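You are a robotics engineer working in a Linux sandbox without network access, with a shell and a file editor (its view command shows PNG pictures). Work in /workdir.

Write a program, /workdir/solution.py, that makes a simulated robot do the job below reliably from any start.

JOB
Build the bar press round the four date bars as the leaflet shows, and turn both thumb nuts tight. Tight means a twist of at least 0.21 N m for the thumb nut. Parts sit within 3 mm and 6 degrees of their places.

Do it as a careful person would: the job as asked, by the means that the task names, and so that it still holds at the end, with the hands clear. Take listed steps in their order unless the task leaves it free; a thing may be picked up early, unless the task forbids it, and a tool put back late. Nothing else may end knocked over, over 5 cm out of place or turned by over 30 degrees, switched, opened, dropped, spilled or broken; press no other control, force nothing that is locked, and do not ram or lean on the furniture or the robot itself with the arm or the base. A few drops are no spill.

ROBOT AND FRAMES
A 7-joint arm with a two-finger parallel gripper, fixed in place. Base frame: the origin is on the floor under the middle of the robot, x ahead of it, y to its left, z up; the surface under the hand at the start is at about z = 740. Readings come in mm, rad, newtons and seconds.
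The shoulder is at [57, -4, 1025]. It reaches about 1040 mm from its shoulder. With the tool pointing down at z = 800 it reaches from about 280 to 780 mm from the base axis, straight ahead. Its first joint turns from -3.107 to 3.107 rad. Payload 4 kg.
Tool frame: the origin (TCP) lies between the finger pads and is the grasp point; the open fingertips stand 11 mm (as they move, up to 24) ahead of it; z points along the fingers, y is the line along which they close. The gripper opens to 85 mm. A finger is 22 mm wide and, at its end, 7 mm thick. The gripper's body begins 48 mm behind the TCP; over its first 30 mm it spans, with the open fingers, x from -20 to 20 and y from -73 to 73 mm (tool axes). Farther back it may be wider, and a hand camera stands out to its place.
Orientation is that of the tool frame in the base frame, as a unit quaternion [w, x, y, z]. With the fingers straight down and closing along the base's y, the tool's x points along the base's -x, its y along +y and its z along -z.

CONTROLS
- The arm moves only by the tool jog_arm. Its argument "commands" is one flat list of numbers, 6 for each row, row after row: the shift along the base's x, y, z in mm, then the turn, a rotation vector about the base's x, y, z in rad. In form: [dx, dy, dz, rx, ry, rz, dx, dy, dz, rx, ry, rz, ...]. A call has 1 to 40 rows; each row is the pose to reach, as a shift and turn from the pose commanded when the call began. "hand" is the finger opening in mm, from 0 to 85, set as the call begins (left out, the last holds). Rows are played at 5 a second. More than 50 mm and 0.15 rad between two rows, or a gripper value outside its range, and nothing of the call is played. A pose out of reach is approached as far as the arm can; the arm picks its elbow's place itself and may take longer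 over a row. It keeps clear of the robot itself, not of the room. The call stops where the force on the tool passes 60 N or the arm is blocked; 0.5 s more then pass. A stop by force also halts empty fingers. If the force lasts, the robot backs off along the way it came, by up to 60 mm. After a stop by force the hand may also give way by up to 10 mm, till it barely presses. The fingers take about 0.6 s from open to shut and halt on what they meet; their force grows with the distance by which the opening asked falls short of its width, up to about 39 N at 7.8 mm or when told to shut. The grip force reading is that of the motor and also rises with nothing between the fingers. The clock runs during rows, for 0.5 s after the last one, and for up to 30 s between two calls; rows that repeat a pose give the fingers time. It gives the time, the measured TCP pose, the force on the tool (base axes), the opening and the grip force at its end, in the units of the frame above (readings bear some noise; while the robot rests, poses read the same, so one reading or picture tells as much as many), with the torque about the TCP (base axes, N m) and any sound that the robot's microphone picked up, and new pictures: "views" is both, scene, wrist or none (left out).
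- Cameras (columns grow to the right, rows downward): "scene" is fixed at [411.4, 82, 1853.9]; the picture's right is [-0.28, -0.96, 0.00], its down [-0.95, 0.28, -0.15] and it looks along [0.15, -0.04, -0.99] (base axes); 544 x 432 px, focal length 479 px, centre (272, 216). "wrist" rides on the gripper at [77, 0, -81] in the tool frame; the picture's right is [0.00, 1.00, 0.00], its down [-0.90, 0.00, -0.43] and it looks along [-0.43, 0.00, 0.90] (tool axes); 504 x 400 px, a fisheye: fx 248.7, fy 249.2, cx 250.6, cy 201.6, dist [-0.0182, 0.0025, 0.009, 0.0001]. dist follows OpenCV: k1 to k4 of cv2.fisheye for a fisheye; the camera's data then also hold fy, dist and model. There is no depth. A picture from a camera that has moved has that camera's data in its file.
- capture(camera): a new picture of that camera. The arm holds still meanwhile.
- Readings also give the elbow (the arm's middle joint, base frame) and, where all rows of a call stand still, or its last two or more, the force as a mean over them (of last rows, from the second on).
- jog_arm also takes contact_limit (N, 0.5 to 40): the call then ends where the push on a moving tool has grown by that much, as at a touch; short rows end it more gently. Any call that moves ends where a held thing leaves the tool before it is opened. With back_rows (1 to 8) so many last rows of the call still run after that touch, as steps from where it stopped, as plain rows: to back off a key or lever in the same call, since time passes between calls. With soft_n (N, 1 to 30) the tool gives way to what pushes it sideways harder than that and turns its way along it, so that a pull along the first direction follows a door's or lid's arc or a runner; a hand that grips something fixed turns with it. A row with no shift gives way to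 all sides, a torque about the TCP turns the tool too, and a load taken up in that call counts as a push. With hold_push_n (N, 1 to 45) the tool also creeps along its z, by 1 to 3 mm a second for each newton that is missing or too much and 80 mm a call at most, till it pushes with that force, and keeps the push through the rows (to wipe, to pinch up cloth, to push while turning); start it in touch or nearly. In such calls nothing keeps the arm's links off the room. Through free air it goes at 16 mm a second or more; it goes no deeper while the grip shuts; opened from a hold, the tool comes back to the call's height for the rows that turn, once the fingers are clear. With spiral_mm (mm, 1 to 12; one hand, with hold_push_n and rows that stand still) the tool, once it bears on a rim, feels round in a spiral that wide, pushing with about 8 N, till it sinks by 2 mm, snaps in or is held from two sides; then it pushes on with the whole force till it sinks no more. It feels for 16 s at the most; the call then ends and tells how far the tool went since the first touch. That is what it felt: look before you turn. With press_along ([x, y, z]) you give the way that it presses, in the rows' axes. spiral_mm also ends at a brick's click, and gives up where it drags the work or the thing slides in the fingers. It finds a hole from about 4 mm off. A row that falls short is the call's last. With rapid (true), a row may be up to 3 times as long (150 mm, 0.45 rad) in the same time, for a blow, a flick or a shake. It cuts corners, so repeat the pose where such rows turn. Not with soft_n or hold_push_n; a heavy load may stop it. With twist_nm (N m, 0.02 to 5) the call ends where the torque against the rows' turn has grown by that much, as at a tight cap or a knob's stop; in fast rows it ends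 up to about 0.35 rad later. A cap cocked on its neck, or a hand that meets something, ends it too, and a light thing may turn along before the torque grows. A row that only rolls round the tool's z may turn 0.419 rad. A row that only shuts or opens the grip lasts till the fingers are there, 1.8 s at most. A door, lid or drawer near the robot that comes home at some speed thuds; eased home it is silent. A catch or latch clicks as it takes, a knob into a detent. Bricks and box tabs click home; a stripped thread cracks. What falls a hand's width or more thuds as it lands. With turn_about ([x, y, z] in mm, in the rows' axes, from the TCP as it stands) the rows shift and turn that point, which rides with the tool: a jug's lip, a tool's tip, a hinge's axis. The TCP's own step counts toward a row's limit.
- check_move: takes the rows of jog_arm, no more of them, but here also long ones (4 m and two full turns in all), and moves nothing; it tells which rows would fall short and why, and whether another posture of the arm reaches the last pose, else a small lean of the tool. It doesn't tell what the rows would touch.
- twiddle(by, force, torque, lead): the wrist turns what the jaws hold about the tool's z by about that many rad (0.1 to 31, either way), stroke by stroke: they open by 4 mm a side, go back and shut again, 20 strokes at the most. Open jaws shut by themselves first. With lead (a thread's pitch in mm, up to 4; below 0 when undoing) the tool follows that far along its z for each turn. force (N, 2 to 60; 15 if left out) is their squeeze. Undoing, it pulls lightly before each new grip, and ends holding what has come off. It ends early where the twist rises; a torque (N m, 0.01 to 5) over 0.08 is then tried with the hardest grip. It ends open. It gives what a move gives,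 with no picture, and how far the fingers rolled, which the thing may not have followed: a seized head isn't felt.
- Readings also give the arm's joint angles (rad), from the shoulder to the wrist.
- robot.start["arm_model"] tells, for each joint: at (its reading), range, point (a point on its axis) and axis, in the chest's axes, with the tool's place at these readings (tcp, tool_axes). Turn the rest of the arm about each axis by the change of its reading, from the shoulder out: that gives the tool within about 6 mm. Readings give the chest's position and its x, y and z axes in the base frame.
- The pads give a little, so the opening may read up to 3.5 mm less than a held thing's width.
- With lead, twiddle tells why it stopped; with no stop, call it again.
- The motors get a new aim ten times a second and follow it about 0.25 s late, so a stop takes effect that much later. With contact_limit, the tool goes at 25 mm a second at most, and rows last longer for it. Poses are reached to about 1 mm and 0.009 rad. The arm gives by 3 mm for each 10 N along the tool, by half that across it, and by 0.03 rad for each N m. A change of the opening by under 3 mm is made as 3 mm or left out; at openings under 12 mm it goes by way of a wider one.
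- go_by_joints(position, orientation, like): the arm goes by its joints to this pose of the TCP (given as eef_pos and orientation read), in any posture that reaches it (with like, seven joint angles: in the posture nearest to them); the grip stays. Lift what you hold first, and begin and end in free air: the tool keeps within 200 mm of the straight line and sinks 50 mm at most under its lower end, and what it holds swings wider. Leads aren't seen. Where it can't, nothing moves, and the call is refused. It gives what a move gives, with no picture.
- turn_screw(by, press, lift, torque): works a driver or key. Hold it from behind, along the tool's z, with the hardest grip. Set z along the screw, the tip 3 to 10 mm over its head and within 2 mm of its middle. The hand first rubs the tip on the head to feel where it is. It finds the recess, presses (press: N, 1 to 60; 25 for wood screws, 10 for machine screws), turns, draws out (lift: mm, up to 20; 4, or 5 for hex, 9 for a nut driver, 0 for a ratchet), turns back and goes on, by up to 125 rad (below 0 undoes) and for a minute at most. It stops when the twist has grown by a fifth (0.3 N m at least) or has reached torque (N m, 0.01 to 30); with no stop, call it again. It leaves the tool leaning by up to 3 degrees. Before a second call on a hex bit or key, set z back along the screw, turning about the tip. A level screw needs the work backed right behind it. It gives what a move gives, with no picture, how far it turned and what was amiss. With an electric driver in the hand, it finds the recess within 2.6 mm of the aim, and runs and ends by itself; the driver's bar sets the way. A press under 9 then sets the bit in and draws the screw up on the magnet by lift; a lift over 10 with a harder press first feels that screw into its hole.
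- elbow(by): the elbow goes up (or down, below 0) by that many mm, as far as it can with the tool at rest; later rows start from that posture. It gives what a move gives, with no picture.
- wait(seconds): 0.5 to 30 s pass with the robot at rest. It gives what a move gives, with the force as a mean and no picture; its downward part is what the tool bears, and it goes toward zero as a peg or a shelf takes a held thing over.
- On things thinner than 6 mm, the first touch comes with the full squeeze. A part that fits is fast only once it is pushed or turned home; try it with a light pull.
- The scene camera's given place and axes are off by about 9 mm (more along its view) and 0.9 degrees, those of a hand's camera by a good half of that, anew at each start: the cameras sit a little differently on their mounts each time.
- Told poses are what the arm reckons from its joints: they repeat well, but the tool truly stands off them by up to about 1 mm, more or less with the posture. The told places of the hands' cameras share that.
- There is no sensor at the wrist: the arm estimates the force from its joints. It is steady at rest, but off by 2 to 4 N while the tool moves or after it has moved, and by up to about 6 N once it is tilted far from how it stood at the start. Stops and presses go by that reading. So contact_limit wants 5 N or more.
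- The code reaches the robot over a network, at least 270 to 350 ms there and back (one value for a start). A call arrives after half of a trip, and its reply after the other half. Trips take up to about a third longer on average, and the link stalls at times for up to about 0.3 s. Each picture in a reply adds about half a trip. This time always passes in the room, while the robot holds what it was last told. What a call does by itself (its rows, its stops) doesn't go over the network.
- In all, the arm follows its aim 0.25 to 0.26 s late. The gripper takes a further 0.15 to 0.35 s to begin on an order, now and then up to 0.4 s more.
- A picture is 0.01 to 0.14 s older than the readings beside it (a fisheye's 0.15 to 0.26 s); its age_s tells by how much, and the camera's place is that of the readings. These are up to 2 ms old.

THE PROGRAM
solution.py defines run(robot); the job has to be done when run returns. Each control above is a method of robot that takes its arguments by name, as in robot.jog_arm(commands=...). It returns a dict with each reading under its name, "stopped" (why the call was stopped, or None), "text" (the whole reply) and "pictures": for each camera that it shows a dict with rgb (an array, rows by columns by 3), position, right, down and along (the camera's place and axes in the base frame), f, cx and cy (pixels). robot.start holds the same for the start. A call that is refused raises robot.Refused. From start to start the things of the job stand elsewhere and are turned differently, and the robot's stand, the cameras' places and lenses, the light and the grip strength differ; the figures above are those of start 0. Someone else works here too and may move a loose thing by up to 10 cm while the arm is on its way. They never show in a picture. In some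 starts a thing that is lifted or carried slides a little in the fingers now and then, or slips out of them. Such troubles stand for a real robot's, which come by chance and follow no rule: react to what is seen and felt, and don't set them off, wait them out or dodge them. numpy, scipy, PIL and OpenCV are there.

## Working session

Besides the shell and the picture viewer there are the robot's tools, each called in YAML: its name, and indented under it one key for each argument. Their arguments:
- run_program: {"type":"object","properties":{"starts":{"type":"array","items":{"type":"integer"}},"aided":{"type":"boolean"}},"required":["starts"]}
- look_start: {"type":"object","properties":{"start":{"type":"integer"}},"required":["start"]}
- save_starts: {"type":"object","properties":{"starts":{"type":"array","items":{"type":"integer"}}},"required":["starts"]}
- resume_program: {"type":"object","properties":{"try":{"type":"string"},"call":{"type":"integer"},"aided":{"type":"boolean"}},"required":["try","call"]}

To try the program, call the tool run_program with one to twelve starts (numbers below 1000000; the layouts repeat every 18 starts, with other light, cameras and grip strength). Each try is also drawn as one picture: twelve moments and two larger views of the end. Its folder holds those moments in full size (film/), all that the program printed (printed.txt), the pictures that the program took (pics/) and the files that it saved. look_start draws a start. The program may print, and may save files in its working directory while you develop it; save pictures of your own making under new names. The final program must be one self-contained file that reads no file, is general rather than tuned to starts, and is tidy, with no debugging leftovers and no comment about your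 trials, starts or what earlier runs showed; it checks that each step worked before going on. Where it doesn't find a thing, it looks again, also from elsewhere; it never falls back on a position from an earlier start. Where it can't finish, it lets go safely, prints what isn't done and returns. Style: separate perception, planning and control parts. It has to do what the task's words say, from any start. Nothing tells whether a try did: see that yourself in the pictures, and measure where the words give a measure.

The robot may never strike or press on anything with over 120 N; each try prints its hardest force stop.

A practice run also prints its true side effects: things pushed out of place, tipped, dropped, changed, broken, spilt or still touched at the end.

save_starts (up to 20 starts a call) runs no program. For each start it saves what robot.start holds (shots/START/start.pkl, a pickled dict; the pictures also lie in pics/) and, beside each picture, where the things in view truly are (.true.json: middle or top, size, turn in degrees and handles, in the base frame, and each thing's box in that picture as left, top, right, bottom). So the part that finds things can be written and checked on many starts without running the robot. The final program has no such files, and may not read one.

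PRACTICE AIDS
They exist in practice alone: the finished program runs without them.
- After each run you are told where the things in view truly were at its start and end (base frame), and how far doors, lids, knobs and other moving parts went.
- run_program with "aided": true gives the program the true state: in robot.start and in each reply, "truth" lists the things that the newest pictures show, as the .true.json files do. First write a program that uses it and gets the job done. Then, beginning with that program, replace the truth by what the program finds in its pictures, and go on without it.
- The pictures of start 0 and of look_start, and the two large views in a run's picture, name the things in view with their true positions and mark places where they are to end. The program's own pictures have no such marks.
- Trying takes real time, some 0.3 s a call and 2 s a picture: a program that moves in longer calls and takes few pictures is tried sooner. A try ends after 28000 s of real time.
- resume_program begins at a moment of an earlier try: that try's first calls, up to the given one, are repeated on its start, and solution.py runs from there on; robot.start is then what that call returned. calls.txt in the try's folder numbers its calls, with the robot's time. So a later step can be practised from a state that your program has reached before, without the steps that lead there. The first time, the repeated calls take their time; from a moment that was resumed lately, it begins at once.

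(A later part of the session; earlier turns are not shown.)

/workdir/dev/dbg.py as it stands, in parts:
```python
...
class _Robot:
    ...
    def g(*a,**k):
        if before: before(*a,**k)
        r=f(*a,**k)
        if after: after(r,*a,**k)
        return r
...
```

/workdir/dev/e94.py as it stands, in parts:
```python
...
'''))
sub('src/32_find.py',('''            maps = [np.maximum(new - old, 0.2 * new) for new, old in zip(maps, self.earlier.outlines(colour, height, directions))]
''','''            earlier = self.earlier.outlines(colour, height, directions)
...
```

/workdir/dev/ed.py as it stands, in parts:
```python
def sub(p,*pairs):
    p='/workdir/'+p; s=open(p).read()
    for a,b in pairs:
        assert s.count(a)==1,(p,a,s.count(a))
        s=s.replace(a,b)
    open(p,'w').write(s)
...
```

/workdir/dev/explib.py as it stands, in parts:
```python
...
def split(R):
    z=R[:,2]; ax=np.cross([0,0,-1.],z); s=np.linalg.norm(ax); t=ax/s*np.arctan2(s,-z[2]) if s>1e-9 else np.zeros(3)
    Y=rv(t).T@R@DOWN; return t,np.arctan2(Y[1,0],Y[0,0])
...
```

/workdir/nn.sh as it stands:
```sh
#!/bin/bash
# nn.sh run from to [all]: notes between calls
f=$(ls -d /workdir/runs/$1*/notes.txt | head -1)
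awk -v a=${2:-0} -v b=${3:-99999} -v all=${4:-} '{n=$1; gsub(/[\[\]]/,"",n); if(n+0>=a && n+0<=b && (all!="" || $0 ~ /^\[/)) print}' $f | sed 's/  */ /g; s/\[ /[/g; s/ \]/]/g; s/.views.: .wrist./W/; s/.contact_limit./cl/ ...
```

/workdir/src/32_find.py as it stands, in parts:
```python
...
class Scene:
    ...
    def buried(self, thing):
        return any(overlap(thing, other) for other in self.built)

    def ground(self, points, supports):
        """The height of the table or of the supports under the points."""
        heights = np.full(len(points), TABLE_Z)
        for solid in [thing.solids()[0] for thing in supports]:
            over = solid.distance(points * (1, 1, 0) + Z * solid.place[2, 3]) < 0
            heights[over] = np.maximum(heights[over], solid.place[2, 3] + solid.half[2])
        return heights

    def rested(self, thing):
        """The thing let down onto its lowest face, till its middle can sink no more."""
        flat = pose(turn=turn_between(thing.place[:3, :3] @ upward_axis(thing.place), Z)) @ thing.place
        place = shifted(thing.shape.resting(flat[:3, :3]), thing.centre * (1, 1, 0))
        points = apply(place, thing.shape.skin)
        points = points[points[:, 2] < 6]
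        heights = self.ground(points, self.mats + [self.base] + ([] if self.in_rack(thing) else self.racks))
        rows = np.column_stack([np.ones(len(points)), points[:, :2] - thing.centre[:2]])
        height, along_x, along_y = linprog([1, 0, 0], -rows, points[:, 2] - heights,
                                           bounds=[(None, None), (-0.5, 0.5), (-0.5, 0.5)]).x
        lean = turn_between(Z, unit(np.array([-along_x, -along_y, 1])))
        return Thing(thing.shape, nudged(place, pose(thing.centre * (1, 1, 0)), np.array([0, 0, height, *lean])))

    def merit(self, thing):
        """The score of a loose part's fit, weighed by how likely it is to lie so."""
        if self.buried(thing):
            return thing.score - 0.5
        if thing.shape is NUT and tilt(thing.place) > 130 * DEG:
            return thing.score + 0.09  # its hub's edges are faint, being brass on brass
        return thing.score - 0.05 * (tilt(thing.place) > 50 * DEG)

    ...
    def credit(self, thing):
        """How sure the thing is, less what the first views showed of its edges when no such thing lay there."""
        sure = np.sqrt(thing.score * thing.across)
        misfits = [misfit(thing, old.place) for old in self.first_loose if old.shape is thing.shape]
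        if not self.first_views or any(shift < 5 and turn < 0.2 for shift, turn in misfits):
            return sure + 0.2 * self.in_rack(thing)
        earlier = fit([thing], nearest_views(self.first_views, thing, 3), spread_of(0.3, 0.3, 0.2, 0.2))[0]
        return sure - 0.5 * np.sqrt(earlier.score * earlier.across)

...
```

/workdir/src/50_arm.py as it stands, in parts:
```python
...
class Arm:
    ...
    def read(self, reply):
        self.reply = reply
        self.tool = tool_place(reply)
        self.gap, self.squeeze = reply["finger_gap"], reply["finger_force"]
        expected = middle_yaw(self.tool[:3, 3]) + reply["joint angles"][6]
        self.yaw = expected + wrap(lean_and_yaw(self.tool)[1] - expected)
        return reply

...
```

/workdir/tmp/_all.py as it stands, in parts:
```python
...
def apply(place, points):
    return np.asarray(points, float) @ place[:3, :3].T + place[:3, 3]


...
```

```bash
cd /workdir && cat dev/h.py dev/sc.py dev/t65.py dev/v.py dev/ed.py; grep -n "loose" runs/026_start133/notes.txt | sed 's/;/\n   /g' | grep -E "loose|beam" | cut -c1-120
```

```text
"""offline harness: exec the src pieces"""
import glob, pickle, sys, time, os
os.environ['OMP_NUM_THREADS']='1'; os.environ['OPENBLAS_NUM_THREADS']='1'
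_src=''.join(open(f).read() for f in sorted(glob.glob('/workdir/src/[0-8]*.py')))
open('/workdir/tmp/_all.py','w').write(_src)
sys.path.insert(0,'/workdir/tmp')
from _all import *
import _all
np.set_printoptions(suppress=True,linewidth=200,precision=2)
SURV=[18,19,20,22,25,26,27,28,30,31,33,35]
def load(path):
    L=pickle.load(open(path,'rb')); cam=Camera(L[0]); vs=[]
    for r in L:
        if 'wrist' in r.get('pictures',{}):
            v=View(cam,r); v.r=r; v.rgb=r['pictures']['wrist']['rgb']; vs.append(v)
    return cam,vs,L
def truths(L):
    tr=[]
    for r in L:
        for t in r.get('truth',[]):
            if not any(q['name']==t['name'] and np.linalg.norm(np.subtract(q['centre'],t['centre']))<6 for q in tr): tr.append(t)
    return tr
def desc(t): return f"{t.shape.name:6s} {t.centre[0]:6.1f} {t.centre[1]:6.1f} {t.centre[2]:5.1f} yaw {heading(t.place[:3,0])/DEG:6.1f} tilt {tilt(t.place)/DEG:4.1f} s {t.score:.2f}"
COL={'mat':(255,255,255),'base':(255,0,255),'wall':(0,255,0),'plate':(255,0,0),'bar':(0,255,255),'block':(255,255,0),'beam':(255,0,255),'spacer':(0,255,0),'nut':(0,0,255)}
def show(v,things,scale=2,crop=None,label=True,others=None,r=12):
    x0,y0,x1,y1=crop or (0,0,504,400)
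    im=cv2.resize(v.rgb[y0:y1,x0:x1],None,fx=scale,fy=scale,interpolation=cv2.INTER_CUBIC)
    for t in things:
        P=v.pixels(visible_edges(v,t,in_the_way(v,t,things if others is None else others)).points); c=COL.get(t.shape.name,(255,0,255))
        for u in P: cv2.circle(im,(int(((u[0]-x0+.5)*scale-.5)*16),int(((u[1]-y0+.5)*scale-.5)*16)),r,c,-1,cv2.LINE_AA,4)
        if len(P) and label: u=(P.mean(0)-(x0,y0))*scale; cv2.putText(im,f'{t.score*100:.0f}',(int(u[0])-8,int(u[1])),0,.45,c,1,cv2.LINE_AA)
    return im
def around(v,t,things=None,size=(120,90),scale=3,**kw):
    c=np.clip(v.pixels(t.centre).astype(int),np.array(size)//2,np.array([504,400])-np.array(size)//2)
    return show(v,things or [t],scale,(c[0]-size[0]//2,c[1]-size[1]//2,c[0]+size[0]//2,c[1]+size[1]//2),**kw)
def save(ims,path,cols=2):
    if not isinstance(ims,list): ims=[ims]; cols=1
    h=max(i.shape[0] for i in ims); w=max(i.shape[1] for i in ims); rows=(len(ims)+cols-1)//cols
    W=np.zeros((rows*h,cols*w,3),np.uint8)
    for k,i in enumerate(ims): W[(k//cols)*h:(k//cols)*h+i.shape[0],(k%cols)*w:(k%cols)*w+i.shape[1]]=i
    cv2.imwrite(path,W[...,::-1])

SH={s.name:s for s in (MAT,RACK,BASE,WALL,PLATE,BAR,BLOCK,BEAM,SPACER,NUT)}
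def loadrun(d):
    d=glob.glob(f'/workdir/runs/{d}*')[0] if not d.startswith('/') else d
    cam,vs,L=load(d+'/log.pkl'); C,F,S=pickle.load(open(d+'/dbg.pkl','rb'))
    cam.mount=S['mount']; cam.wood=S['wood']; V={v.r['n']:v for v in vs}
    F=[(n,tag,ns,[Thing(SH[a],b,c) for a,b,c in th]) for n,tag,ns,th in F]
    return cam,V,L,C,F
from h import *
import re
def scene_at(run,n):
    """scene as after the last survey at or before call n"""
    cam,V,L,C,F=loadrun(run); txt=open(glob.glob(f'/workdir/runs/{run}*')[0]+'/notes.txt').read()
    heads={int(m.group(1)):m for m in re.finditer(r'\[(\d+)\] loose (\d+) \[(.*?)\] \[(.*?)\]',txt)}
    S=[(k,ns,t) for k,tag,ns,t in F if tag=='survey']
    def mk(k,ns,th):
        m=heads[k]; c=int(m.group(2)); lo,hi=[np.array(g.split(),float) for g in m.groups()[2:]]
        rest=[t for t in th if t.shape not in (MAT,BASE,RACK)]
        return Scene(lo,hi,[t for t in th if t.shape is MAT],[t for t in th if t.shape is BASE][0],[t for t in th if t.shape is RACK],rest[:len(rest)-c],rest[len(rest)-c:])
    first=mk(*S[0]); k,ns,th=[s for s in S if s[0]<=n][-1]; sc=mk(k,ns,th)
    sc.first_views=[V[i] for i in S[0][1]]; sc.first_loose=first.loose
    return sc,[V[i] for i in ns],V,L,F
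def d(t): return f"{t.shape.name} {t.centre.round(0)} y{heading(t.place[:3,0])/DEG:.0f} t{tilt(t.place)/DEG:.0f} s{t.score:.2f}"
def truths(L,n,name): 
    for r in L[n::-1]:
        if r.get('truth'): return [(q['centre'],q['yaw'],q['tilt']) for q in r['truth'] if name in q['name']]
from sc import *
import sys
run,name=sys.argv[1:3]
for n in map(int,sys.argv[3:]):
    sc,vs,V,L,F=scene_at(run,n); t=time.time(); sc.loose=[]; sc.find_loose(vs,SH[name],[V[n-1],V[n]])
    print(n,[d(t)+' c%.2f'%sc.credit(t) for t in sc.loose if t.shape is SH[name]],round(time.time()-t))
"""v.py run n1 n2 ... [--c x0,y0,x1,y1] [--s scale] [--raw]: views with the fits made on them"""
from h import *
a=sys.argv[1:]; opt=lambda k,d:(a[a.index(k)+1] if k in a else d)
crop=tuple(map(int,opt('--c','0,0,504,400').split(','))); sc=float(opt('--s',1.5)); cols=int(opt('--n',2))
ns=[]
for x in a[1:]:
    if x.startswith('--'): break
    ns.append(x)
cam,V,L,C,F=loadrun(a[0]); ims=[]
for n in ns:
    raw=n.endswith('r'); n=int(n.rstrip('r')); th={}
    for k,tag,vn,t in F:
        if n in vn and not (tag=='survey' and th): th[tag]=t
    if 'seated' in th: th.pop('press',0)
    im=show(V[n],[] if raw else sum(th.values(),[]),sc,crop,r=10 if sc<3 else 14); cv2.putText(im,str(n),(5,20),0,.7,(255,255,255),2); ims.append(im)
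save(ims,'/workdir/tmp/a.png',cols)
def sub(p,*pairs):
    p='/workdir/'+p; s=open(p).read()
    for a,b in pairs:
        assert s.count(a)==1,(p,a,s.count(a))
        s=s.replace(a,b)
    open(p,'w').write(s)
def cut(p,start,end,new):
    p='/workdir/'+p; s=open(p).read(); assert s.count(start)==1,(start,s.count(start))
    i=s.index(start); j=s.index(end,i+1) if end else len(s)
    open(p,'w').write(s[:i]+new+s[j:])
18:[16] loose 20 [ 350.9 -491. ] [776.5 544. ] mat 549.1 -219.3 743.9 y0.1 t0.0 s0.67
    beam 631.9 -219.9 754.8 y90.1 t14.0 s0.69
359:[225] loose 11 [ 350.9 -491. ] [776.5 544. ] mat 549.1 -219.3 743.9 y0.1 t0.0 s0.67
    beam 633.4 -219.8 754.6 y90.0 t0.1 s0.63
421:[275] loose 11 [ 350.9 -491. ] [776.5 544. ] mat 549.1 -219.3 743.9 y0.1 t0.0 s0.67
    beam 504.0 370.4 740.9 y89.4 t5.0 s0.63
692:[438] loose 5 [ 350.9 -491. ] [776.5 544. ] mat 549.1 -219.3 743.9 y0.1 t0.0 s0.67
    beam 352.8 254.5 757.2 y89.9 t119.3 s0.45
710:[450] loose 5 [ 350.9 -491. ] [776.5 544. ] mat 549.1 -219.3 743.9 y0.1 t0.0 s0.67
    beam 504.8 369.6 743.4 y89.4 t14.4 s0.63
728:[462] loose 5 [ 350.9 -491. ] [776.5 544. ] mat 549.1 -219.3 743.9 y0.1 t0.0 s0.67
    beam 350.2 42.2 756.3 y90.9 t115.7 s0.50
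746:[474] loose 5 [ 350.9 -491. ] [776.5 544. ] mat 549.1 -219.3 743.9 y0.1 t0.0 s0.67
    beam 350.8 44.9 755.4 y92.4 t118.0 s0.48
764:[486] loose 5 [ 350.9 -491. ] [776.5 544. ] mat 549.1 -219.3 743.9 y0.1 t0.0 s0.67
    beam 504.6 369.1 742.5 y89.4 t11.3 s0.66
782:[498] loose 5 [ 350.9 -491. ] [776.5 544. ] mat 549.1 -219.3 743.9 y0.1 t0.0 s0.67
    beam 632.0 -220.0 755.3 y90.1 t14.2 s0.69
837:[532] loose 4 [ 350.9 -491. ] [776.5 544. ] mat 549.1 -219.3 743.9 y0.1 t0.0 s0.67
    beam 507.4 76.4 811.4 y79.3 t0.4 s0.72
```

```bash
cd /workdir && W=200 ./nn.sh 026_start133 203 222 a | cut -c1-200; echo; W=200 ./nn.sh 026_start133 255 268 a
```

```text
 203 jog 551s [10.1 71.87 6.83] {'hand': 46.7} -> [495.5, 519.1, 885.3] l[-11.19 -10.42] y-179.2 F[-0.5, 0.3, 2.5] g46.8/0.1 q7 -1.025 
 204 jog 556s [0.1 0.57 -86.76] {W, cl: 8} -> [495.2, 519.7, 798.9] l[-14.59 -8.1] y-179.7 F[-0.1, 0.2, 3.5] g46.8/0.1 q7 -1.031 
[204] settle bar 502.0 507.2 754.5 y178.7 t19.7 s0.73 
 205 jog 559s [3.63 -5.99 -21.78] {cl: 6} -> [499.1, 514.0, 776.9] l[-14.59 -8.1] y-179.7 F[-1.1, 0.0, 3.2] g46.8/0.0 q7 -1.044 
 206 jog 561s [0. 0. 0.] {'hand': 28.9} -> [499.1, 514.1, 777.0] l[-14.68 -7.65] y-179.5 F[-0.3, 0.0, 2.7] g28.8/0.1 q7 -1.033 
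 207 jog 563s [0. 0. 0.] {'hand': 32.9} -> [499.1, 514.1, 777.1] l[-14.68 -7.65] y-179.5 F[-0.4, -0.1, 2.4] g32.8/0.1 q7 -1.033 
 208 jog 565s [0. 0. 0.] {'hand': 28.3} -> [499.1, 514.1, 777.1] l[-14.68 -7.65] y-179.5 F[-0.3, 0.1, 2.7] g28.8/0.2 q7 -1.033 
 209 jog 567s [0. 0. 0.] {'hand': 32.3} -> [499.1, 514.1, 777.1] l[-14.68 -7.65] y-179.5 F[-0.5, -0.1, 2.9] g32.8/0.2 q7 -1.033 
 210 jog 569s [0. 0. 0.] {'hand': 27.7} -> [499.1, 514.1, 777.1] l[-14.68 -7.65] y-179.5 F[-0.5, 0.1, 2.9] g27.6/0.1 q7 -1.033 
 211 jog 571s [0. 0. 0.] {'hand': 31.7} -> [499.1, 514.1, 777.1] l[-14.68 -7.65] y-179.5 F[-0.8, 0.0, 2.8] g31.6/0.1 q7 -1.033 
 212 jog 572s [0. 0. 0.] {'hand': 27.1} -> [499.1, 514.1, 777.1] l[-14.68 -7.65] y-179.5 F[-0.4, -0.2, 2.9] g27.2/1.4 q7 -1.033 
 213 jog 574s [0. 0. 20.] -> [499.7, 514.3, 796.6] l[-14.68 -7.65] y-179.5 F[-0.1, 0.1, 0.4] g27.2/1.1 q7 -1.021 
 214 jog 576s [0. 0. 96.3] -> [499.0, 514.1, 892.9] l[-11.06 -11.01] y-179.1 F[-0.4, -0.8, 1.8] g27.2/0.9 q7 -1.014 
 215 jog 580s [-3.51 -488.38 -3.42] {W} -> [495.8, 25.2, 889.3] l[-1.37 -7.47] y169.7 F[-0.3, 0.5, 2.4] g26.8/0.0 q7 -0.447 
[215] held bar 498.6 24.7 865.6 y169.7 t0.3 s0.06 d [-0.09 -0.08 0.02] [-0.02 0.02 -0.05] 
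[215] TROUBLE the bar isn't held as it should be (opening 26.8 mm)
[215] held bar 498.6 24.7 865.6 y169.7 t0.3 s0.06 d [-0.09 -0.08 0.02] [-0.02 0.02 -0.05] 
 216 jog 583s [-55.07 132.79 50.89] {W, 'hand': 85} -> [440.4, 159.0, 940.9] l[0. -0.] y179.8 F[0.0, -1.7, 2.6] g84.8/0.0 q7 -0.543 
 217 jog 586s [0.33 258.99 -0.71] {W, 'hand': 85} -> [440.6, 418.1, 939.7] l[-0.23 0.11] y-179.8 F[0.0, -0.9, 2.1] g85.2/0.0 q7 -0.984 
 218 jog 588s [209.38 -13.77 -6.42] {W, 'hand': 85} -> [650.0, 403.4, 933.9] l[4.13 -5.5] y180.0 F[-0.8, -1.6, 3.0] g85.2/0.1 q7 -0.668 
 219 jog 591s [20.73 -245.41 6.29] {W, 'hand': 85} -> [671.1, 158.2, 940.2] l[0. -0.34] y-179.9 F[-0.9, -0.9, 2.1] g84.8/0.0 q7 -0.377 
 220 jog 594s [-0.37 -240.21 -0.01] {W, 'hand': 85} -> [670.2, -81.8, 939.7] l[-0.23 0.12] y179.7 F[-0.6, -0.1, 2.5] g85.2/0.1 q7 -0.014 
 221 jog 597s [-29.47 -220.21 0.49] {W, 'hand': 85} -> [641.0, -302.3, 940.3] l[0.23 0.12] y-179.7 F[0.2, -0.8, 2.4] g84.8/0.1 q7 0.386 
 222 jog 600s [-200.27 0.29 -0.11] {W, 'hand': 85} -> [440.6, -301.6, 940.4] l[0. -0.] y179.8 F[1.5, -1.5, 2.1] g85.2/0.0 q7 0.487 

 255 jog 713s [0. 0. 0.] {'hand': 23.6} -> [496.4, 221.5, 781.9] l[9.76 0.36] y-179.8 F[0.6, -0.1, 2.0] g24.0/0.1 q7 -0.609 
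 256 jog 715s [0. 0. 0.] {'hand': 27.6} -> [496.4, 221.5, 781.9] l[9.76 0.36] y-179.8 F[0.5, 0.1, 2.1] g28.0/0.1 q7 -0.609 
 257 jog 717s [0. 0. 0.] {'hand': 23.1} -> [496.4, 221.5, 781.9] l[9.76 0.36] y-179.8 F[0.5, -0.2, 2.2] g23.2/0.0 q7 -0.609 
 258 jog 719s [0. 0. 0.] {'hand': 27.1} -> [496.4, 221.5, 781.9] l[9.76 0.36] y-179.8 F[0.5, -0.1, 2.1] g27.2/0.0 q7 -0.609 
 259 jog 721s [0. 0. 0.] {'hand': 22.6} -> [496.4, 221.5, 781.9] l[9.76 0.36] y-179.8 F[0.4, -0.1, 2.3] g23.2/0.0 q7 -0.609 
 260 jog 723s [0. 0. 0.] {'hand': 26.6} -> [496.4, 221.5, 781.9] l[9.76 0.36] y-179.8 F[0.7, 0.0, 2.4] g27.2/0.0 q7 -0.609 
 261 jog 724s [0. 0. 0.] {W} -> [496.4, 221.5, 781.9] l[9.76 0.36] y-179.8 F[0.4, 0.1, 2.3] g27.2/0.0 q7 -0.609 
[261] held bar 502.8 226.6 754.0 y-179.9 t9.6 s0.46 d [0.37 -0.29 -0.15] [-0.13 0.07 0.11] 
 262 jog 726s [0. 0. 20.] -> [496.9, 222.3, 802.1] l[9.76 0.36] y-179.8 F[0.1, -0.3, 0.9] g27.2/0.1 q7 -0.602 
 263 jog 727s [0. 0. 0.] {W} -> [496.8, 222.2, 802.1] l[9.76 0.36] y-179.8 F[-0.1, -0.2, 0.8] g27.2/0.1 q7 -0.602 
[263] held SLID bar 503.7 228.8 756.6 y-179.7 t10.1 s0.42 d [0.93 1.15 17.49] [-0.28 -3.23 0.47] 
 264 jog 729s [0. 0. 113.53] -> [496.9, 221.7, 915.8] l[9.76 0.25] y-179.8 F[0.3, -0.8, 2.6] g27.2/0.2 q7 -0.574 
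 265 jog 731s [0. 0. 0.] {W} -> [496.9, 221.7, 915.8] l[9.76 0.36] y-179.8 F[0.0, -0.9, 2.8] g27.2/0.0 q7 -0.572 
[265] held bar 503.8 228.3 870.3 y-179.7 t10.1 s0.03 d [0.06 0.01 0.01] [-0.03 0.01 -0.01] 
[265] TROUBLE the bar isn't held as it should be (opening 27.2 mm)
[265] held bar 503.8 228.3 870.3 y-179.7 t10.1 s0.03 d [0.06 0.01 0.01] [-0.03 0.01 -0.01] 
 266 jog 733s [-116.88 -79.39 54.39] {W, 'hand': 85} -> [379.7, 142.5, 970.3] l[0.34 0.] y-179.9 F[0.4, -1.3, 1.5] g85.2/0.1 q7 -0.562 
 267 jog 736s [0.32 259.81 -0.11] {W, 'hand': 85} -> [380.2, 402.5, 969.9] l[0. 0.11] y180.0 F[0.0, -1.6, 3.3] g85.2/0.0 q7 -1.148 
 268 jog 739s [199.82 -20.19 0.29] {W, 'hand': 85} -> [580.1, 381.1, 970.0] l[0. 0.11] y180.0 F[0.0, -1.5, 1.6] g85.2/0.0 q7 -0.787 
```

```bash
cd /workdir && W=160 ./nn.sh 026_start136 16 24 a; grep -E "TROUBLE|PUT ASIDE|=====|fallen" runs/026_start136/notes.txt | cut -c1-170 | tr '\n' '|' | sed 's/|\[/\n[/g'
```

```text
 16 jog 57s [88.94 -39.25 -10.4] {W} -> [731.8, 85.0, 884.7] l[14.52 3.56] y-38.6 F[-0.8, 0.4, -0.6] g85.2/0.0 q7 2.37 
[16] calib base 646.1 127.4 791.0 y2.6 t0.0 s0.67 [76.37 3.72 -88.54] [0.32 0.55 0.09] 
[16] loose 20 [450.61 -483.5] [841. 553.] mat 647.1 -219.7 743.9 y-0.2 t0.0 s0.61; mat 645.2 368.8 743.9 y0.1 t0.0 s0.60; rack 658.1 369.2 752.9 y89.8 t0.0 s0.6
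 17 jog 81s [-193.62 37.48 -6.21] {W, 'hand': 40} -> [538.3, 122.4, 878.4] l[0.16 0.02] y-79.3 F[-1.8, 0.3, -1.3] g39.6/0.0 q7 1.452 
[17] press True moved [0.31 -0.73 0.13] base 646.4 126.7 791.1 y2.5 t0.0 s0.67
 18 jog 85s [-0.12 0.08 -58.4] {cl: 6} -> [538.6, 122.7, 819.7] l[-0.22 -0.26] y-79.1 F[-2.1, 1.7, -1.3] g39.6/0.1 q7 1.431 
 19 jog 87s [0. 0. 0.] {'hand': 0.0} -> [538.2, 122.6, 819.6] l[-0.15 -0.18] y-79.1 F[-2.1, 0.8, -0.8] g8.0/30.6 q7 1.431 
 20 jog 90s [-12.57 -2.4 0.] -> [532.2, 122.0, 819.9] l[0. -0.89] y-79.1 F[9.8, 1.9, -1.7] g8.0/30.6 q7 1.426 
 21 jog 92s [0. 0. 0.] {'hand': 40.0} -> [532.3, 122.0, 819.9] l[-0.08 -0.82] y-79.1 F[-0.4, -0.2, -1.7] g39.6/0.0 q7 1.424 
 22 jog 94s [0. 0. 59.01] {W} -> [525.7, 120.5, 878.9] l[0.02 -0.16] y-79.1 F[-0.3, -0.6, -1.5] g39.6/0.0 q7 1.436 
[22] press True moved [7.12 1.86 -0.18] base 640.9 126.1 790.9 y2.7 t0.0 s0.67
[22] ===== wall
 23 jog 97s [155.02 234.31 1.86] {W, 'hand': 60} -> [680.5, 354.8, 880.7] l[2.02 -3.97] y-90.2 F[-0.1, -0.9, -1.6] g60.8/0.1 q7 1.031 
 24 jog 99s [120.22 -0.55 7.74] {W, 'hand': 60} -> [801.3, 354.4, 888.2] l[10.47 -21.17] y-90.3 F[-0.2, -1.4, -1.0] g60.8/0.1 q7 1.105 
[24] settle wall 741.0 369.4 762.1 y-90.0 t0.0 s0.77 
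[24] plan cost 15.8 open 37 at [0. 0. 6.] lean 8.0 tool lean 13.0 16 None 2.3s
[22] ===== wall
[41] ===== wall
[60] ===== plate
[80] ===== plate
[99] ===== plate
[118] ===== plate
[136] ===== plate
[138] TROUBLE the plate isn't where it was
[148] fallen plate 676.4 130.3 766.6 y-87.4 t0.1 s0.66 c0.56 ; plate 681.0 164.9 765.7 y2.8 t10.6 s0.31 c0.37 ; plate 654.6 118.9 747.8 y93.0 t91.0 s0.47 c0.31 
[148] ===== plate
[167] ===== bar
[194] ===== bar
[221] ===== bar
[246] ===== bar
[266] PUT ASIDE
[268] TROUBLE the bar has left the hand
[278] fallen bar 558.7 36.7 749.7 y175.6 t0.0 s0.70 c0.68 ; bar 558.7 36.7 749.7 y175.6 t0.0 s0.70 c0.68 ; bar 560.7 38.8 755.0 y-4.5 t52.9 s0.55 c0.50 
[278] ===== bar
[305] ===== block
[312] TROUBLE the block isn't held as it should be (opening 0.0 mm)
[323] fallen 
[323] ===== block
[341] ===== block
[362] ===== block
[381] ===== block
[400] ===== beam
[420] ===== spacer
[437] ===== spacer
[456] ===== nut
[465] TROUBLE the arm was stopped on its way: stopped in row 4: the held thing left the tool; the commanded pose is now the measured one
[475] fallen nut 499.0 -272.8 755.7 y12.4 t0.0 s0.82 c0.79 ; nut 689.6 -236.6 756.0 y7.3 t0.0 s0.74 c0.76 ; nut 689.6 -236.6 756.0 y60.6 t0.0 s0.74 c0.75 
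[475] ===== nut
[483] TROUBLE the nut isn't held as it should be (opening 0.0 mm)
[493] fallen nut 689.4 -236.1 755.9 y0.9 t0.0 s0.74 c0.76 ; nut 689.4 -236.1 755.9 y-0.2 t0.0 s0.74 c0.75 ; nut 689.3 -236.1 755.9 y42.5 t0.0 s0.75 c0.75 
[493] ===== nut
[501] PUT ASIDE
[502] TROUBLE the arm was stopped on its way: stopped in row 19: the held thing left the tool; the commanded pose is now the measured one
[512] fallen nut 689.4 -236.4 755.5 y1.9 t0.0 s0.74 c0.75 ; nut 565.4 -66.4 747.7 y156.3 t180.0 s0.70 c0.69 ; nut 565.4 -66.5 747.7 y0.0 t180.0 s0.70 c0.68 
[512] ===== nut
[520] PUT ASIDE
[527] ===== nut
[548] ===== nut
[557] PUT ASIDE
[565] ===== nut|
```

```bash
cd /workdir && W=170 ./nn.sh 026_start136 456 465 a; echo;  W=170 ./nn.sh 026_start136 476 483 a; echo; W=170 ./nn.sh 026_start136 494 502 a; echo;  W=170 ./nn.sh 026_start136 306 312 a
```

```text
 456 jog 1326s [12.67 58.53 1.18] {W} -> [760.7, 189.8, 879.6] l[5.91 -4.81] y77.4 F[-1.3, -0.1, 0.4] g28.0/0.1 q7 -1.995 
[456] press True moved [0.54 -0.65 0.24] base 640.7 127.0 791.1 y2.8 t0.2 s0.67
[456] SEATED spacer 748.2 132.6 824.8 y2.8 t0.1 s0.64 off [-0.44 0.35 0.3] 
[456] ===== nut
 457 jog 1331s [-242.27 -473.55 -0.7] {W, 'hand': 60} -> [517.9, -284.4, 879.3] l[0.15 0.43] y141.8 F[0.8, 0.2, -0.7] g60.0/0.1 q7 -0.215 
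 458 jog 1334s [-73.59 -91.1 -0.4] {W, 'hand': 60} -> [444.0, -375.1, 878.5] l[0.03 -0.25] y142.2 F[0.1, -0.2, -0.7] g60.0/0.1 q7 0.002 
[458] settle nut 493.2 -340.2 755.6 y3.3 t1.8 s0.76 
[458] plan cost 0.5 open 47 at [-0. 0. 4.7] lean 0.0 tool lean 2.0 29 None 0.2s
 459 jog 1336s [49.59 36.03 0.29] {'hand': 47.0} -> [494.1, -338.3, 879.0] l[-1.82 0.73] y123.1 F[0.4, -1.3, -0.2] g46.8/0.1 q7 -0.417 
 460 jog 1341s [-0.51 -0.77 -83.46] {W, cl: 8} -> [493.4, -339.9, 795.9] l[-1.82 0.73] y123.1 F[-1.1, -0.1, 1.2] g46.8/0.0 q7 -0.422 
[460] settle nut 493.3 -340.0 755.7 y2.9 t0.5 s0.78 
 461 jog 1344s [-0.12 -0.25 -19.9] {cl: 6} -> [493.0, -340.2, 775.8] l[0.5 -0.53] y123.5 F[-1.1, -1.2, 1.1] g46.8/0.0 q7 -0.396 
 462 jog 1346s [0. 0. 0.] {'hand': 0.0} -> [493.1, -340.2, 776.0] l[0.5 -0.53] y123.5 F[-0.4, -1.3, 0.9] g30.0/30.5 q7 -0.396 
 463 jog 1348s [0. 0. 20.] -> [493.4, -340.5, 795.9] l[0.5 -0.53] y123.5 F[-1.6, -0.1, -0.8] g30.0/30.1 q7 -0.393 
 464 jog 1350s [0. 0. 88.94] -> [493.3, -340.3, 885.6] l[0.71 -0.38] y123.5 F[-0.7, -1.2, -2.1] g30.0/31.5 q7 -0.374 
 465 jog 1351s [39.65 461.88 -0.84] {W} -> [504.9, -214.6, 885.4] l[-0.03 -0.47] y143.6 F[-0.2, 0.8, 0.9] g0.0/24.5 q7 -0.302 stopped in row 4: the held thing left the to
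[465] TROUBLE the arm was stopped on its way: stopped in row 4: the held thing left the tool; the commanded pose is now the measured one

 476 jog 1422s [-124.92 -280.49 -0.3] {W, 'hand': 60} -> [518.4, -213.8, 878.6] l[0.08 -0.14] y148.2 F[-0.8, 0.4, -0.4] g60.4/0.1 q7 -0.337 
 477 jog 1424s [-63.86 -102.01 0.2] {W, 'hand': 60} -> [454.0, -316.2, 878.8] l[-0.19 0.17] y148.2 F[-1.4, -0.5, -0.7] g60.4/0.1 q7 -0.094 
[477] settle nut 499.1 -272.6 756.0 y13.8 t0.0 s0.73 
[477] plan cost 0.4 open 47 at [-0. 0. 4.7] lean 0.0 tool lean 0.0 29 None 0.1s
 478 jog 1427s [45.13 43.56 0.01] {'hand': 47.0} -> [499.7, -272.7, 879.2] l[0.06 0.1] y118.8 F[-1.3, -2.1, 0.0] g47.2/0.1 q7 -0.651 
 479 jog 1431s [-0.57 0.06 -83.75] {W, cl: 8} -> [498.7, -272.9, 794.8] l[0.06 0.1] y118.9 F[-0.6, -0.7, 0.0] g47.2/0.1 q7 -0.667 
[479] settle nut 498.8 -272.8 755.7 y14.9 t0.0 s0.75 
 480 jog 1434s [0.1 0.07 -18.78] {cl: 6} -> [498.7, -271.9, 776.0] l[0.06 0.1] y118.4 F[-0.6, -1.4, 1.0] g47.2/0.0 q7 -0.679 
 481 jog 1436s [0. 0. 0.] {'hand': 0.0} -> [498.7, -272.2, 776.6] l[-0.37 -0.18] y118.4 F[-0.5, -1.3, 0.0] g28.8/30.9 q7 -0.682 
 482 jog 1438s [0. 0. 20.] -> [499.1, -272.1, 796.7] l[-0.37 -0.18] y118.4 F[-0.1, -0.2, -2.7] g28.8/31.0 q7 -0.674 
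 483 jog 1440s [0. 0. 88.52] -> [498.6, -272.3, 885.4] l[-0.43 -0.28] y118.4 F[-1.6, -1.9, -1.2] g0.0/18.2 q7 -0.66 stopped in row 5: the held thing left the tool; the co
[483] TROUBLE the nut isn't held as it should be (opening 0.0 mm)

 494 jog 1511s [-79.63 -276.41 -0.33] {W, 'hand': 60} -> [563.4, -210.1, 879.2] l[0. -0.] y151.2 F[-0.5, 1.0, 1.1] g60.4/0.1 q7 -0.412 
 495 jog 1514s [-57.96 -105.19 -0.53] {W, 'hand': 60} -> [505.3, -315.7, 879.1] l[0. -0.] y151.2 F[0.3, -1.8, -0.4] g60.4/0.0 q7 -0.201 
[495] settle nut 548.2 -270.6 755.2 y15.6 t180.0 s0.69 
[495] plan cost 75.5 open 48 at [0.57 -0. 7.18] lean 145.0 tool lean 35.0 29.5 [1. -0. -0.] 1.0s
 496 jog 1519s [66.89 51.76 2.87] {'hand': np.float64(47.5)} -> [572.5, -263.5, 881.8] l[-11.02 30.72] y-163.9 F[-0.8, -0.5, 0.6] g47.2/0.1 q7 0.503 
 497 jog 1524s [-0.31 -0.44 -91.06] {W, cl: 8} -> [571.5, -263.8, 791.0] l[-9.39 33.5] y-164.5 F[-0.7, -0.9, 0.3] g47.2/0.1 q7 0.489 
[497] settle nut 548.3 -270.8 755.9 y16.9 t180.0 s0.71 
 498 jog 1526s [-9.63 -3.18 -14.98] {cl: 6} -> [562.2, -266.9, 776.2] l[-9.39 33.5] y-164.5 F[-0.4, 0.9, 0.6] g47.2/0.0 q7 0.445 
 499 jog 1528s [0. 0. 0.] {'hand': 0.0} -> [562.4, -266.9, 776.2] l[-9.39 33.5] y-164.5 F[-0.4, 0.4, 0.3] g28.8/30.4 q7 0.445 
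 500 jog 1530s [0. 0. 20.] -> [562.7, -267.4, 795.5] l[-9.39 33.5] y-164.5 F[-1.3, -0.8, -1.7] g28.8/31.1 q7 0.457 
 501 jog 1532s [0. 0. 89.01] -> [562.1, -266.4, 884.4] l[-9.39 33.5] y-164.5 F[0.1, -1.9, -2.3] g28.8/31.1 q7 0.539 
[501] PUT ASIDE
 502 jog 1540s [-1.49 192.59 1.13] {W} -> [561.3, -88.8, 888.1] l[50.06 2.31] y-95.5 F[-2.2, -2.0, 0.7] g0.0/24.8 q7 1.58 stopped in row 19: the held thing left the tool;
[502] TROUBLE the arm was stopped on its way: stopped in row 19: the held thing left the tool; the commanded pose is now the measured one

 306 jog 898s [-159.23 -244.36 0.27] {W, 'hand': 60} -> [531.8, -73.2, 878.6] l[0.12 -0.46] y-179.7 F[-0.3, 0.8, -0.1] g60.4/0.0 q7 0.087 
 307 jog 900s [1.16 -119.76 0.07] {W, 'hand': 60} -> [533.6, -193.4, 878.7] l[-0.23 0.11] y-179.3 F[-0.9, -1.3, -0.8] g60.0/0.1 q7 0.312 
[307] settle block 547.6 -132.9 765.4 y0.1 t0.1 s0.65 
[307] plan cost 4.8 open 36 at [0. 0. 16.5] lean 0.0 tool lean 0.0 18 None 0.3s
 308 jog 902s [14.09 60.55 -0.45] {'hand': 36.0} -> [547.6, -132.4, 878.5] l[-0.23 0.11] y-179.9 F[0.6, -0.7, 0.5] g36.0/0.1 q7 0.18 
 309 jog 906s [0.09 -0.45 -63.13] {W, cl: 8} -> [547.6, -133.1, 815.0] l[0.23 -0.23] y-179.9 F[0.2, 0.0, 0.6] g36.0/0.1 q7 0.178 
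[309] settle block 547.8 -133.1 765.3 y-0.1 t0.0 s0.65 
 310 jog 909s [0.16 0.05 -25.99] {cl: 6} -> [547.5, -133.1, 789.2] l[0. 0.23] y179.7 F[1.1, -1.7, 1.4] g36.0/0.0 q7 0.164 
 311 jog 912s [0. 0. 0.] {'hand': 0.0} -> [547.6, -133.1, 789.6] l[0. 0.23] y179.7 F[1.2, -1.7, 1.8] g18.0/30.9 q7 0.166 
 312 jog 913s [0. 0. 20.] -> [547.7, -133.2, 810.0] l[0. 0.11] y179.7 F[-0.1, -2.3, -2.8] g0.0/23.2 q7 0.169 stopped in row 5: the held thing left the tool; the commanded
[312] TROUBLE the block isn't held as it should be (opening 0.0 mm)
```

```bash
cd /workdir && W=170 ./nn.sh 026_start133 222 236 a | cut -c1-260 | grep -v "hand': 85"; W=170 ./nn.sh 026_start133 266 290 | cut -c1-200; cd dev && python v.py 026_start133 226 227 229 261 --s 1.3
```

```text
 224 jog 609s [67.45 158.72 -61.43] {W} -> [508.7, 76.9, 878.0] l[0.1 -0.12] y169.6 F[-0.3, -0.9, 3.5] g84.8/0.0 q7 -0.588 
 225 jog 610s [-59.36 10.48 0.27] {W} -> [448.3, 87.1, 879.1] l[0.09 -0.24] y169.6 F[-0.2, -0.4, 2.4] g84.8/0.0 q7 -0.637 
[225] press True moved [-0.43 0.24 0.] base 507.9 76.7 790.5 y79.6 t0.1 s0.67
[225] fallen bar 501.9 227.4 753.2 y-179.9 t11.9 s0.72 c0.71 ; bar 501.9 227.5 753.0 y-0.3 t13.2 s0.72 c0.71 ; bar 508.3 93.5 759.2 y169.9 t0.0 s0.59 c0.51 
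[225] loose 11 [350.9 -491.] [776.5 544.] mat 549.1 -219.3 743.9 y0.1 t0.0 s0.67; mat 542.9 367.9 743.9 y-0.6 t0.0 s0.69; rack 554.2 368.0 752.3 y89.4 t0.0 s0.78; base 50
[225] ===== bar
 226 jog 639s [38.52 200.32 -0.91] {W, 'hand': 60} -> [487.7, 287.6, 878.4] l[-0.34 0.34] y179.9 F[-0.2, -1.2, 2.7] g60.0/0.0 q7 -0.84 
 227 jog 642s [-0.71 -120.18 -0.21] {W, 'hand': 60} -> [486.8, 166.8, 877.6] l[0.23 0.] y-179.7 F[0.5, 0.3, 2.0] g60.0/0.0 q7 -0.635 
[227] settle bar 502.7 227.7 754.8 y179.9 t17.1 s0.66 
[227] plan cost 19.8 open 47 at [6. 0. 15.] lean 0.0 tool lean 12.0 27 None 14.4s
 228 jog 658s [10.11 50.35 5.93] {'hand': 46.7} -> [496.5, 217.4, 884.4] l[12.06 0.32] y179.8 F[0.1, -1.1, 2.0] g46.8/0.0 q7 -0.536 
 229 jog 663s [0.41 -0.25 -84.85] {W, cl: 8} -> [497.0, 217.2, 799.0] l[12.06 0.19] y179.7 F[0.9, 0.3, 4.0] g46.8/0.0 q7 -0.571 
[229] settle bar 502.5 227.6 754.1 y-179.8 t14.9 s0.67 
 230 jog 665s [-0.31 4.51 -16.7] {cl: 6} -> [496.4, 221.7, 781.8] l[10.33 0.47] y-179.9 F[0.9, -0.8, 2.7] g46.8/0.0 q7 -0.6 
 231 jog 668s [0. 0. 0.] {'hand': 28.9} -> [496.5, 221.8, 782.0] l[9.76 0.36] y-179.8 F[0.3, -0.1, 2.1] g28.8/0.0 q7 -0.609 
 232 jog 669s [0. 0. 0.] {'hand': 32.9} -> [496.5, 221.8, 782.0] l[9.76 0.36] y-179.8 F[0.3, 0.2, 1.9] g32.8/0.0 q7 -0.609 
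 233 jog 671s [0. 0. 0.] {'hand': 28.3} -> [496.5, 221.8, 782.0] l[9.76 0.36] y-179.8 F[0.5, 0.1, 2.0] g28.0/0.0 q7 -0.609 
 234 jog 673s [0. 0. 0.] {'hand': 32.3} -> [496.5, 221.8, 782.0] l[9.76 0.36] y-179.8 F[0.4, 0.2, 2.2] g32.0/0.2 q7 -0.609 
 235 jog 675s [0. 0. 0.] {'hand': 27.7} -> [496.5, 221.7, 782.0] l[9.76 0.36] y-179.8 F[0.3, 0.1, 2.2] g28.0/0.1 q7 -0.609 
 236 jog 677s [0. 0. 0.] {'hand': 31.7} -> [496.5, 221.7, 782.0] l[9.76 0.36] y-179.8 F[0.5, 0.0, 2.2] g32.0/0.0 q7 -0.609 
[275] press True moved [0.07 -0.36 0.3] base 508.1 76.3 790.7 y79.6 t0.1 s0.67
[275] fallen bar 501.9 227.0 749.6 y-179.2 t0.0 s0.72 c0.69 ; bar 501.9 226.9 749.6 y-179.2 t0.0 s0.72 c0.69 ; bar 516.3 95.4 769.5 y-10.6 t89.3 s0.52 c0.47 
[275] loose 11 [350.9 -491.] [776.5 544.] mat 549.1 -219.3 743.9 y0.1 t0.0 s0.67; mat 542.9 367.9 743.9 y-0.6 t0.0 s0.69; rack 554.8 368.4 752.8 y89.4 t0.0 s0.73; base 50
[275] ===== bar
[277] settle bar 626.8 500.6 755.5 y167.0 t18.5 s0.75 
[277] plan cost 8.0 open 85 at [0. -1.41 7.35] lean 28.0 tool lean 11.0 75.0 [0. 0. 1.] 0.7s
[279] settle bar 627.0 500.6 755.6 y167.0 t18.6 s0.70 
```

View /workdir/tmp/a.png

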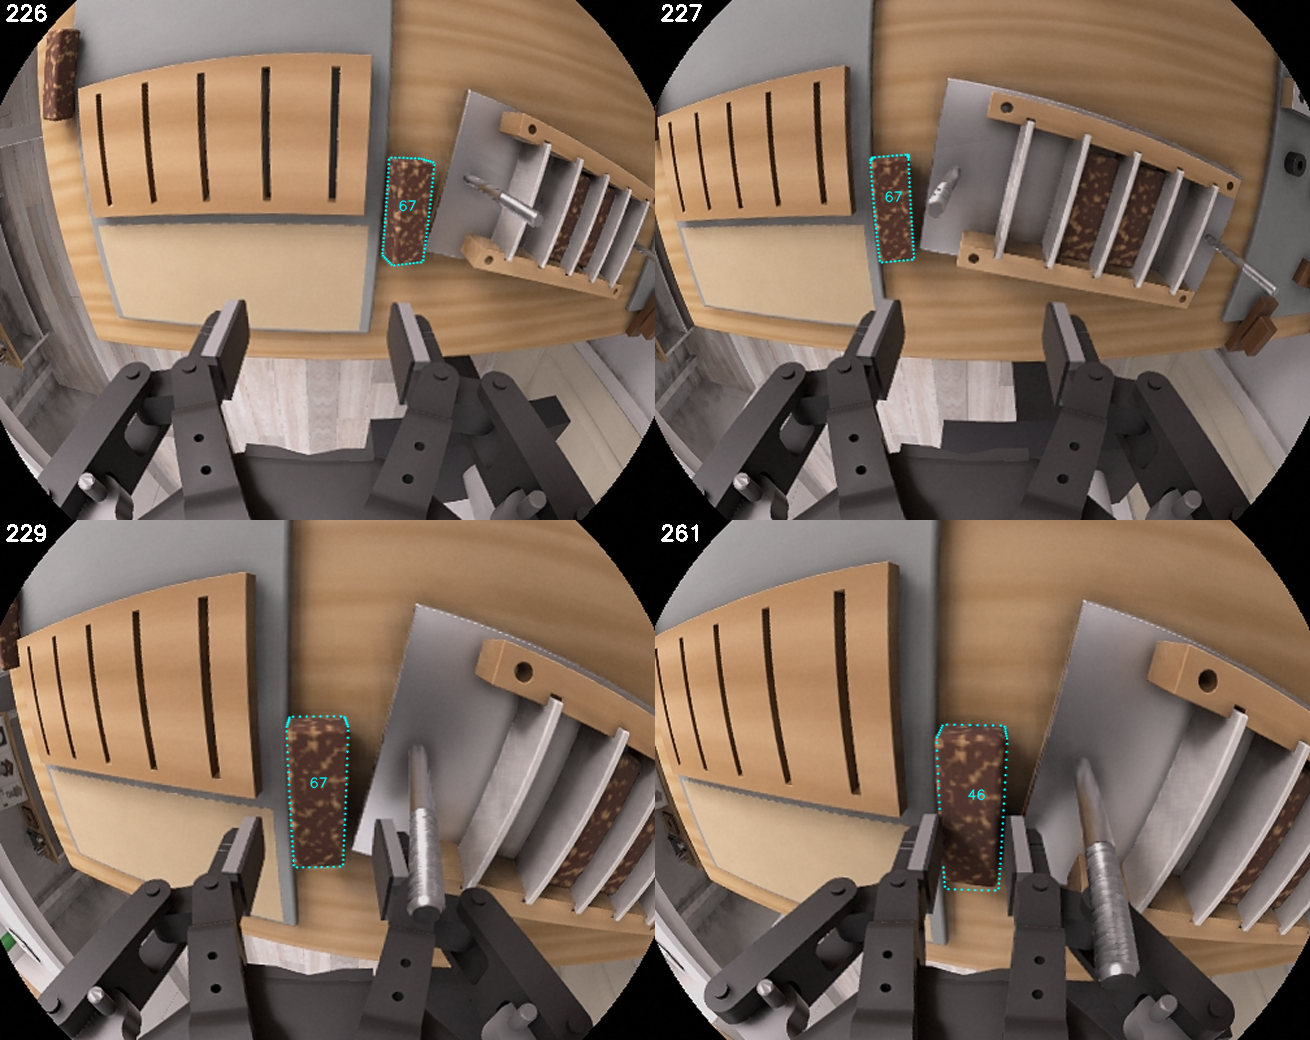

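```bash
cd /workdir && grep -n "def shut_gently" -A32 src/50_arm.py; cat > dev/t70.py <<'E'
import glob,re,sys
for f in sorted(glob.glob('/workdir/runs/02[46]_*/notes.txt')):
    L=open(f).read().split('\n'); out=[]; cur=None
    for i,l in enumerate(L):
        if '=====' in l: cur=l.split()[-1]
        if cur=='bar' and re.search(r'\[ *0\. +0\. +20\.\]',l):
            fs=[re.search(r' g([\d.]+)/([\d.]+)',x) for x in L[i-1:i+14]]
            fs=[m.group(2) for m in fs if m][:5]
            j=i
            while j<len(L)-1 and '=====' not in L[j]: j+=1
            tr=[x for x in L[i:j] if 'TROUBLE' in x]
            out.append('/'.join(fs)+('!' if tr else ''))
    print(f.split('/')[-2],'  '.join(out))
E
python dev/t70.py
```

```text
109:    def shut_gently(self, width):
110-        """Shuts the fingers on something soft of this width, a little further each time, till they just press on it."""
111-        for short in (-1.9, -1.3, -0.7, -0.1, 0.5, 1.1, 1.1, 1.1, *np.arange(1.4, 4.5, 0.5)):
112-            self.set_hand(width - short)
113-            if self.squeeze > (0.7 if short > 1 else 1.3):
114-                return
115-            self.set_hand(width - short + 4)  # the fingers make no small steps
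116-
117-    def view(self):
118-        """The picture of the last move, or else a new one."""
119-        if "wrist" not in self.reply["pictures"] or self.reply["stopped"]:
120-            self.jog([[0] * 6] * 2, views="wrist")
121-        return View(self.camera, self.reply)
122-
123-    def look_from(self, target, **options):
124-        self.travel(target, look=True, **options)
125-        return self.view()
126-
127-
024_start100 1.8/1.6/1.5/2.0/1.1  1.9/2.1/2.0/2.0/1.7  1.9/2.0/2.0/2.0/2.0  1.5/0.5/0.8/0.9/0.3  1.6/2.1/1.6/1.4/1.9
024_start101 1.7/2.4/1.7/2.2/2.3  1.7/2.1/1.9/2.3/2.5  2.2/1.9/1.6/2.4/2.6  2.3/2.3/1.8/3.1/2.0
024_start102 1.6/1.6/1.5/1.7/1.6  1.1/1.9/0.4/1.3/1.5  1.4/1.1/0.3/1.0/1.5  0.9/1.1/0.6/1.4/1.2  1.4/1.1/2.1/1.3/1.3
024_start103 2.4/2.2/2.2/1.8/2.5  1.1/0.6/1.1/1.4/0.8  1.9/2.0/1.6/2.7/0.9  1.4/0.6/1.2/1.0/0.7
024_start104 1.2/1.0/1.1/0.9/1.1  1.5/1.0/1.3/0.9/1.1  1.3/0.8/1.3/0.6/1.0  1.0/1.1/1.4/0.5/1.1
024_start105 1.7/1.9/1.3/2.0/1.7  2.6/2.3/2.1/2.4/1.7  1.6/1.2/0.8/0.8/0.7  1.7/0.8/2.1/1.6/1.4
024_start106 2.3/2.5/1.9/2.2/2.2  1.1/0.5/0.9/0.7/0.3  1.4/1.8/2.4/1.7/1.2  2.2/2.7/1.9/2.2/2.6
024_start107 2.3/2.2/1.8/2.3/2.4  1.6/0.8/1.5/0.9/1.2  1.6/2.0/2.0/1.9/2.3  2.1/1.8/1.5/1.7/2.4
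024_start108 0.9/1.6/1.0/1.6/1.8  1.7/1.3/1.2/0.8/1.3  1.4/1.3/1.4/1.0/1.3  1.6/1.4/1.0/1.4/1.5
024_start109 1.2/1.3/1.3/1.5/1.0  1.2/1.1/1.3/1.2/1.1  1.0/0.9/1.5/0.8/0.6  0.9/1.2/1.2/0.5/0.9  1.0/1.0/2.0/1.6/0.9
024_start110 2.2/1.3/1.4/1.5/1.5  1.6/1.8/2.0/1.6/2.2  2.2/1.9/2.1/1.9/2.3  1.8/2.2/1.7/2.1/1.0
024_start111 1.9/2.4/2.6/1.9/2.2  1.3/1.3/1.3/1.1/0.7  1.4/1.8/1.7/2.0/1.4  2.6/2.1/2.4/2.3/2.7
026_start130 2.3/1.7/1.9/1.2/1.8  1.9/2.1/1.6/2.0/1.8  1.4/0.8/1.2/0.7/0.9  2.0/1.5/1.5/1.6/1.4
026_start131 1.4/1.3/0.8/1.2/1.1  1.2/2.0/1.4/0.8/1.6  1.9/1.7/1.6/1.3/1.7  1.4/1.4/1.2/1.8/1.6
026_start132 2.0/2.3/2.5/2.0/2.1  0.8/0.4/0.9/0.9/1.2  1.7/2.0/1.8/1.4/1.2  1.8/2.0/2.4/2.0/2.0
026_start133 1.7/2.2/2.2/1.7/1.9  0.9/1.0/0.7/1.0/1.2  1.4/1.1/0.9/0.0/0.0!  0.1/0.1/0.2/0.0/0.1!  1.4/1.1/0.6/0.7/0.7  1.9/1.6/1.6/2.3/2.5  2.2/2.4/2.4/2.3/2.4
026_start134 2.4/2.2/2.0/1.4/2.0  1.7/2.3/1.5/1.8/1.9  2.4/1.9/1.8/1.6/2.4  1.5/2.3/1.9/1.5/1.5
026_start135 2.0/1.6/1.1/0.9/1.9  1.8/1.7/1.2/1.6/1.8  1.6/1.1/1.3/1.6/1.2  1.5/1.3/0.3/0.8/1.3
026_start136 1.9/1.8/1.6/2.1/2.3  1.8/1.9/1.8/2.2/1.9  1.6/1.3/1.0/0.5/0.8  0.8/0.6/0.6/0.5/0.6!  1.8/2.2/2.0/1.7/2.1
026_start137 2.2/2.0/2.3/1.4/1.9  0.8/0.6/0.6/1.0/1.0  1.7/1.2/1.8/2.0/1.0  1.7/2.2/1.9/1.8/1.6
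026_start138 2.0/2.2/1.7/2.1/1.8  1.4/1.7/0.9/1.4/0.6  1.6/1.5/1.8/1.8/1.7  1.7/0.8/0.8/0.7/0.3  1.3/1.3/1.5/1.4/0.8
026_start139 1.7/1.5/1.2/1.7/1.4  3.0/2.4/2.5/2.0/2.7  1.4/1.2/1.1/0.8/0.9  1.8/2.4/1.9/1.7/2.1
026_start140 2.0/1.5/1.8/2.5/2.3  1.9/1.7/2.0/2.0/2.1  1.5/0.9/0.9/1.2/0.7  1.8/2.0/1.4/2.3/1.9
026_start141 1.5/0.7/0.7/1.4/0.9  1.1/1.7/1.5/0.7/0.9  1.1/1.6/1.4/1.0/1.7  0.9/1.4/0.9/0.8/1.1
```

```bash
cd /workdir/dev && python - <<'E'
from ed import *
sub('src/32_find.py',
("""    def rested(self, thing):""",'''    def sunk(self, thing):
        points = apply(thing.place, thing.shape.skin)
        return np.mean(points[:, 2] < self.ground(points, self.mats) - 3) > 0.25

    def rested(self, thing):'''),
("        if self.buried(thing):\n            return thing.score - 0.5","        if self.buried(thing) or self.sunk(thing):\n            return thing.score - 0.5"),
("shift < 5 and turn < 0.2 for","shift < 5 and turn < 0.4 for"))
E
python t65.py 026_start133 beam 275 438 450 462 474 486
```

```text
275 ['beam [ 633. -220.  755.] y90 t0 s0.68 c0.67'] 21
438 ['beam [ 633. -220.  754.] y-90 t0 s0.65 c0.68'] 19
450 ['beam [ 633. -220.  755.] y90 t0 s0.68 c0.68'] 17
462 ['beam [ 633. -220.  754.] y90 t0 s0.63 c0.66'] 17
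474 ['beam [ 633. -220.  754.] y90 t0 s0.63 c0.68'] 19
486 ['beam [ 633. -220.  754.] y90 t0 s0.65 c0.66'] 18
```

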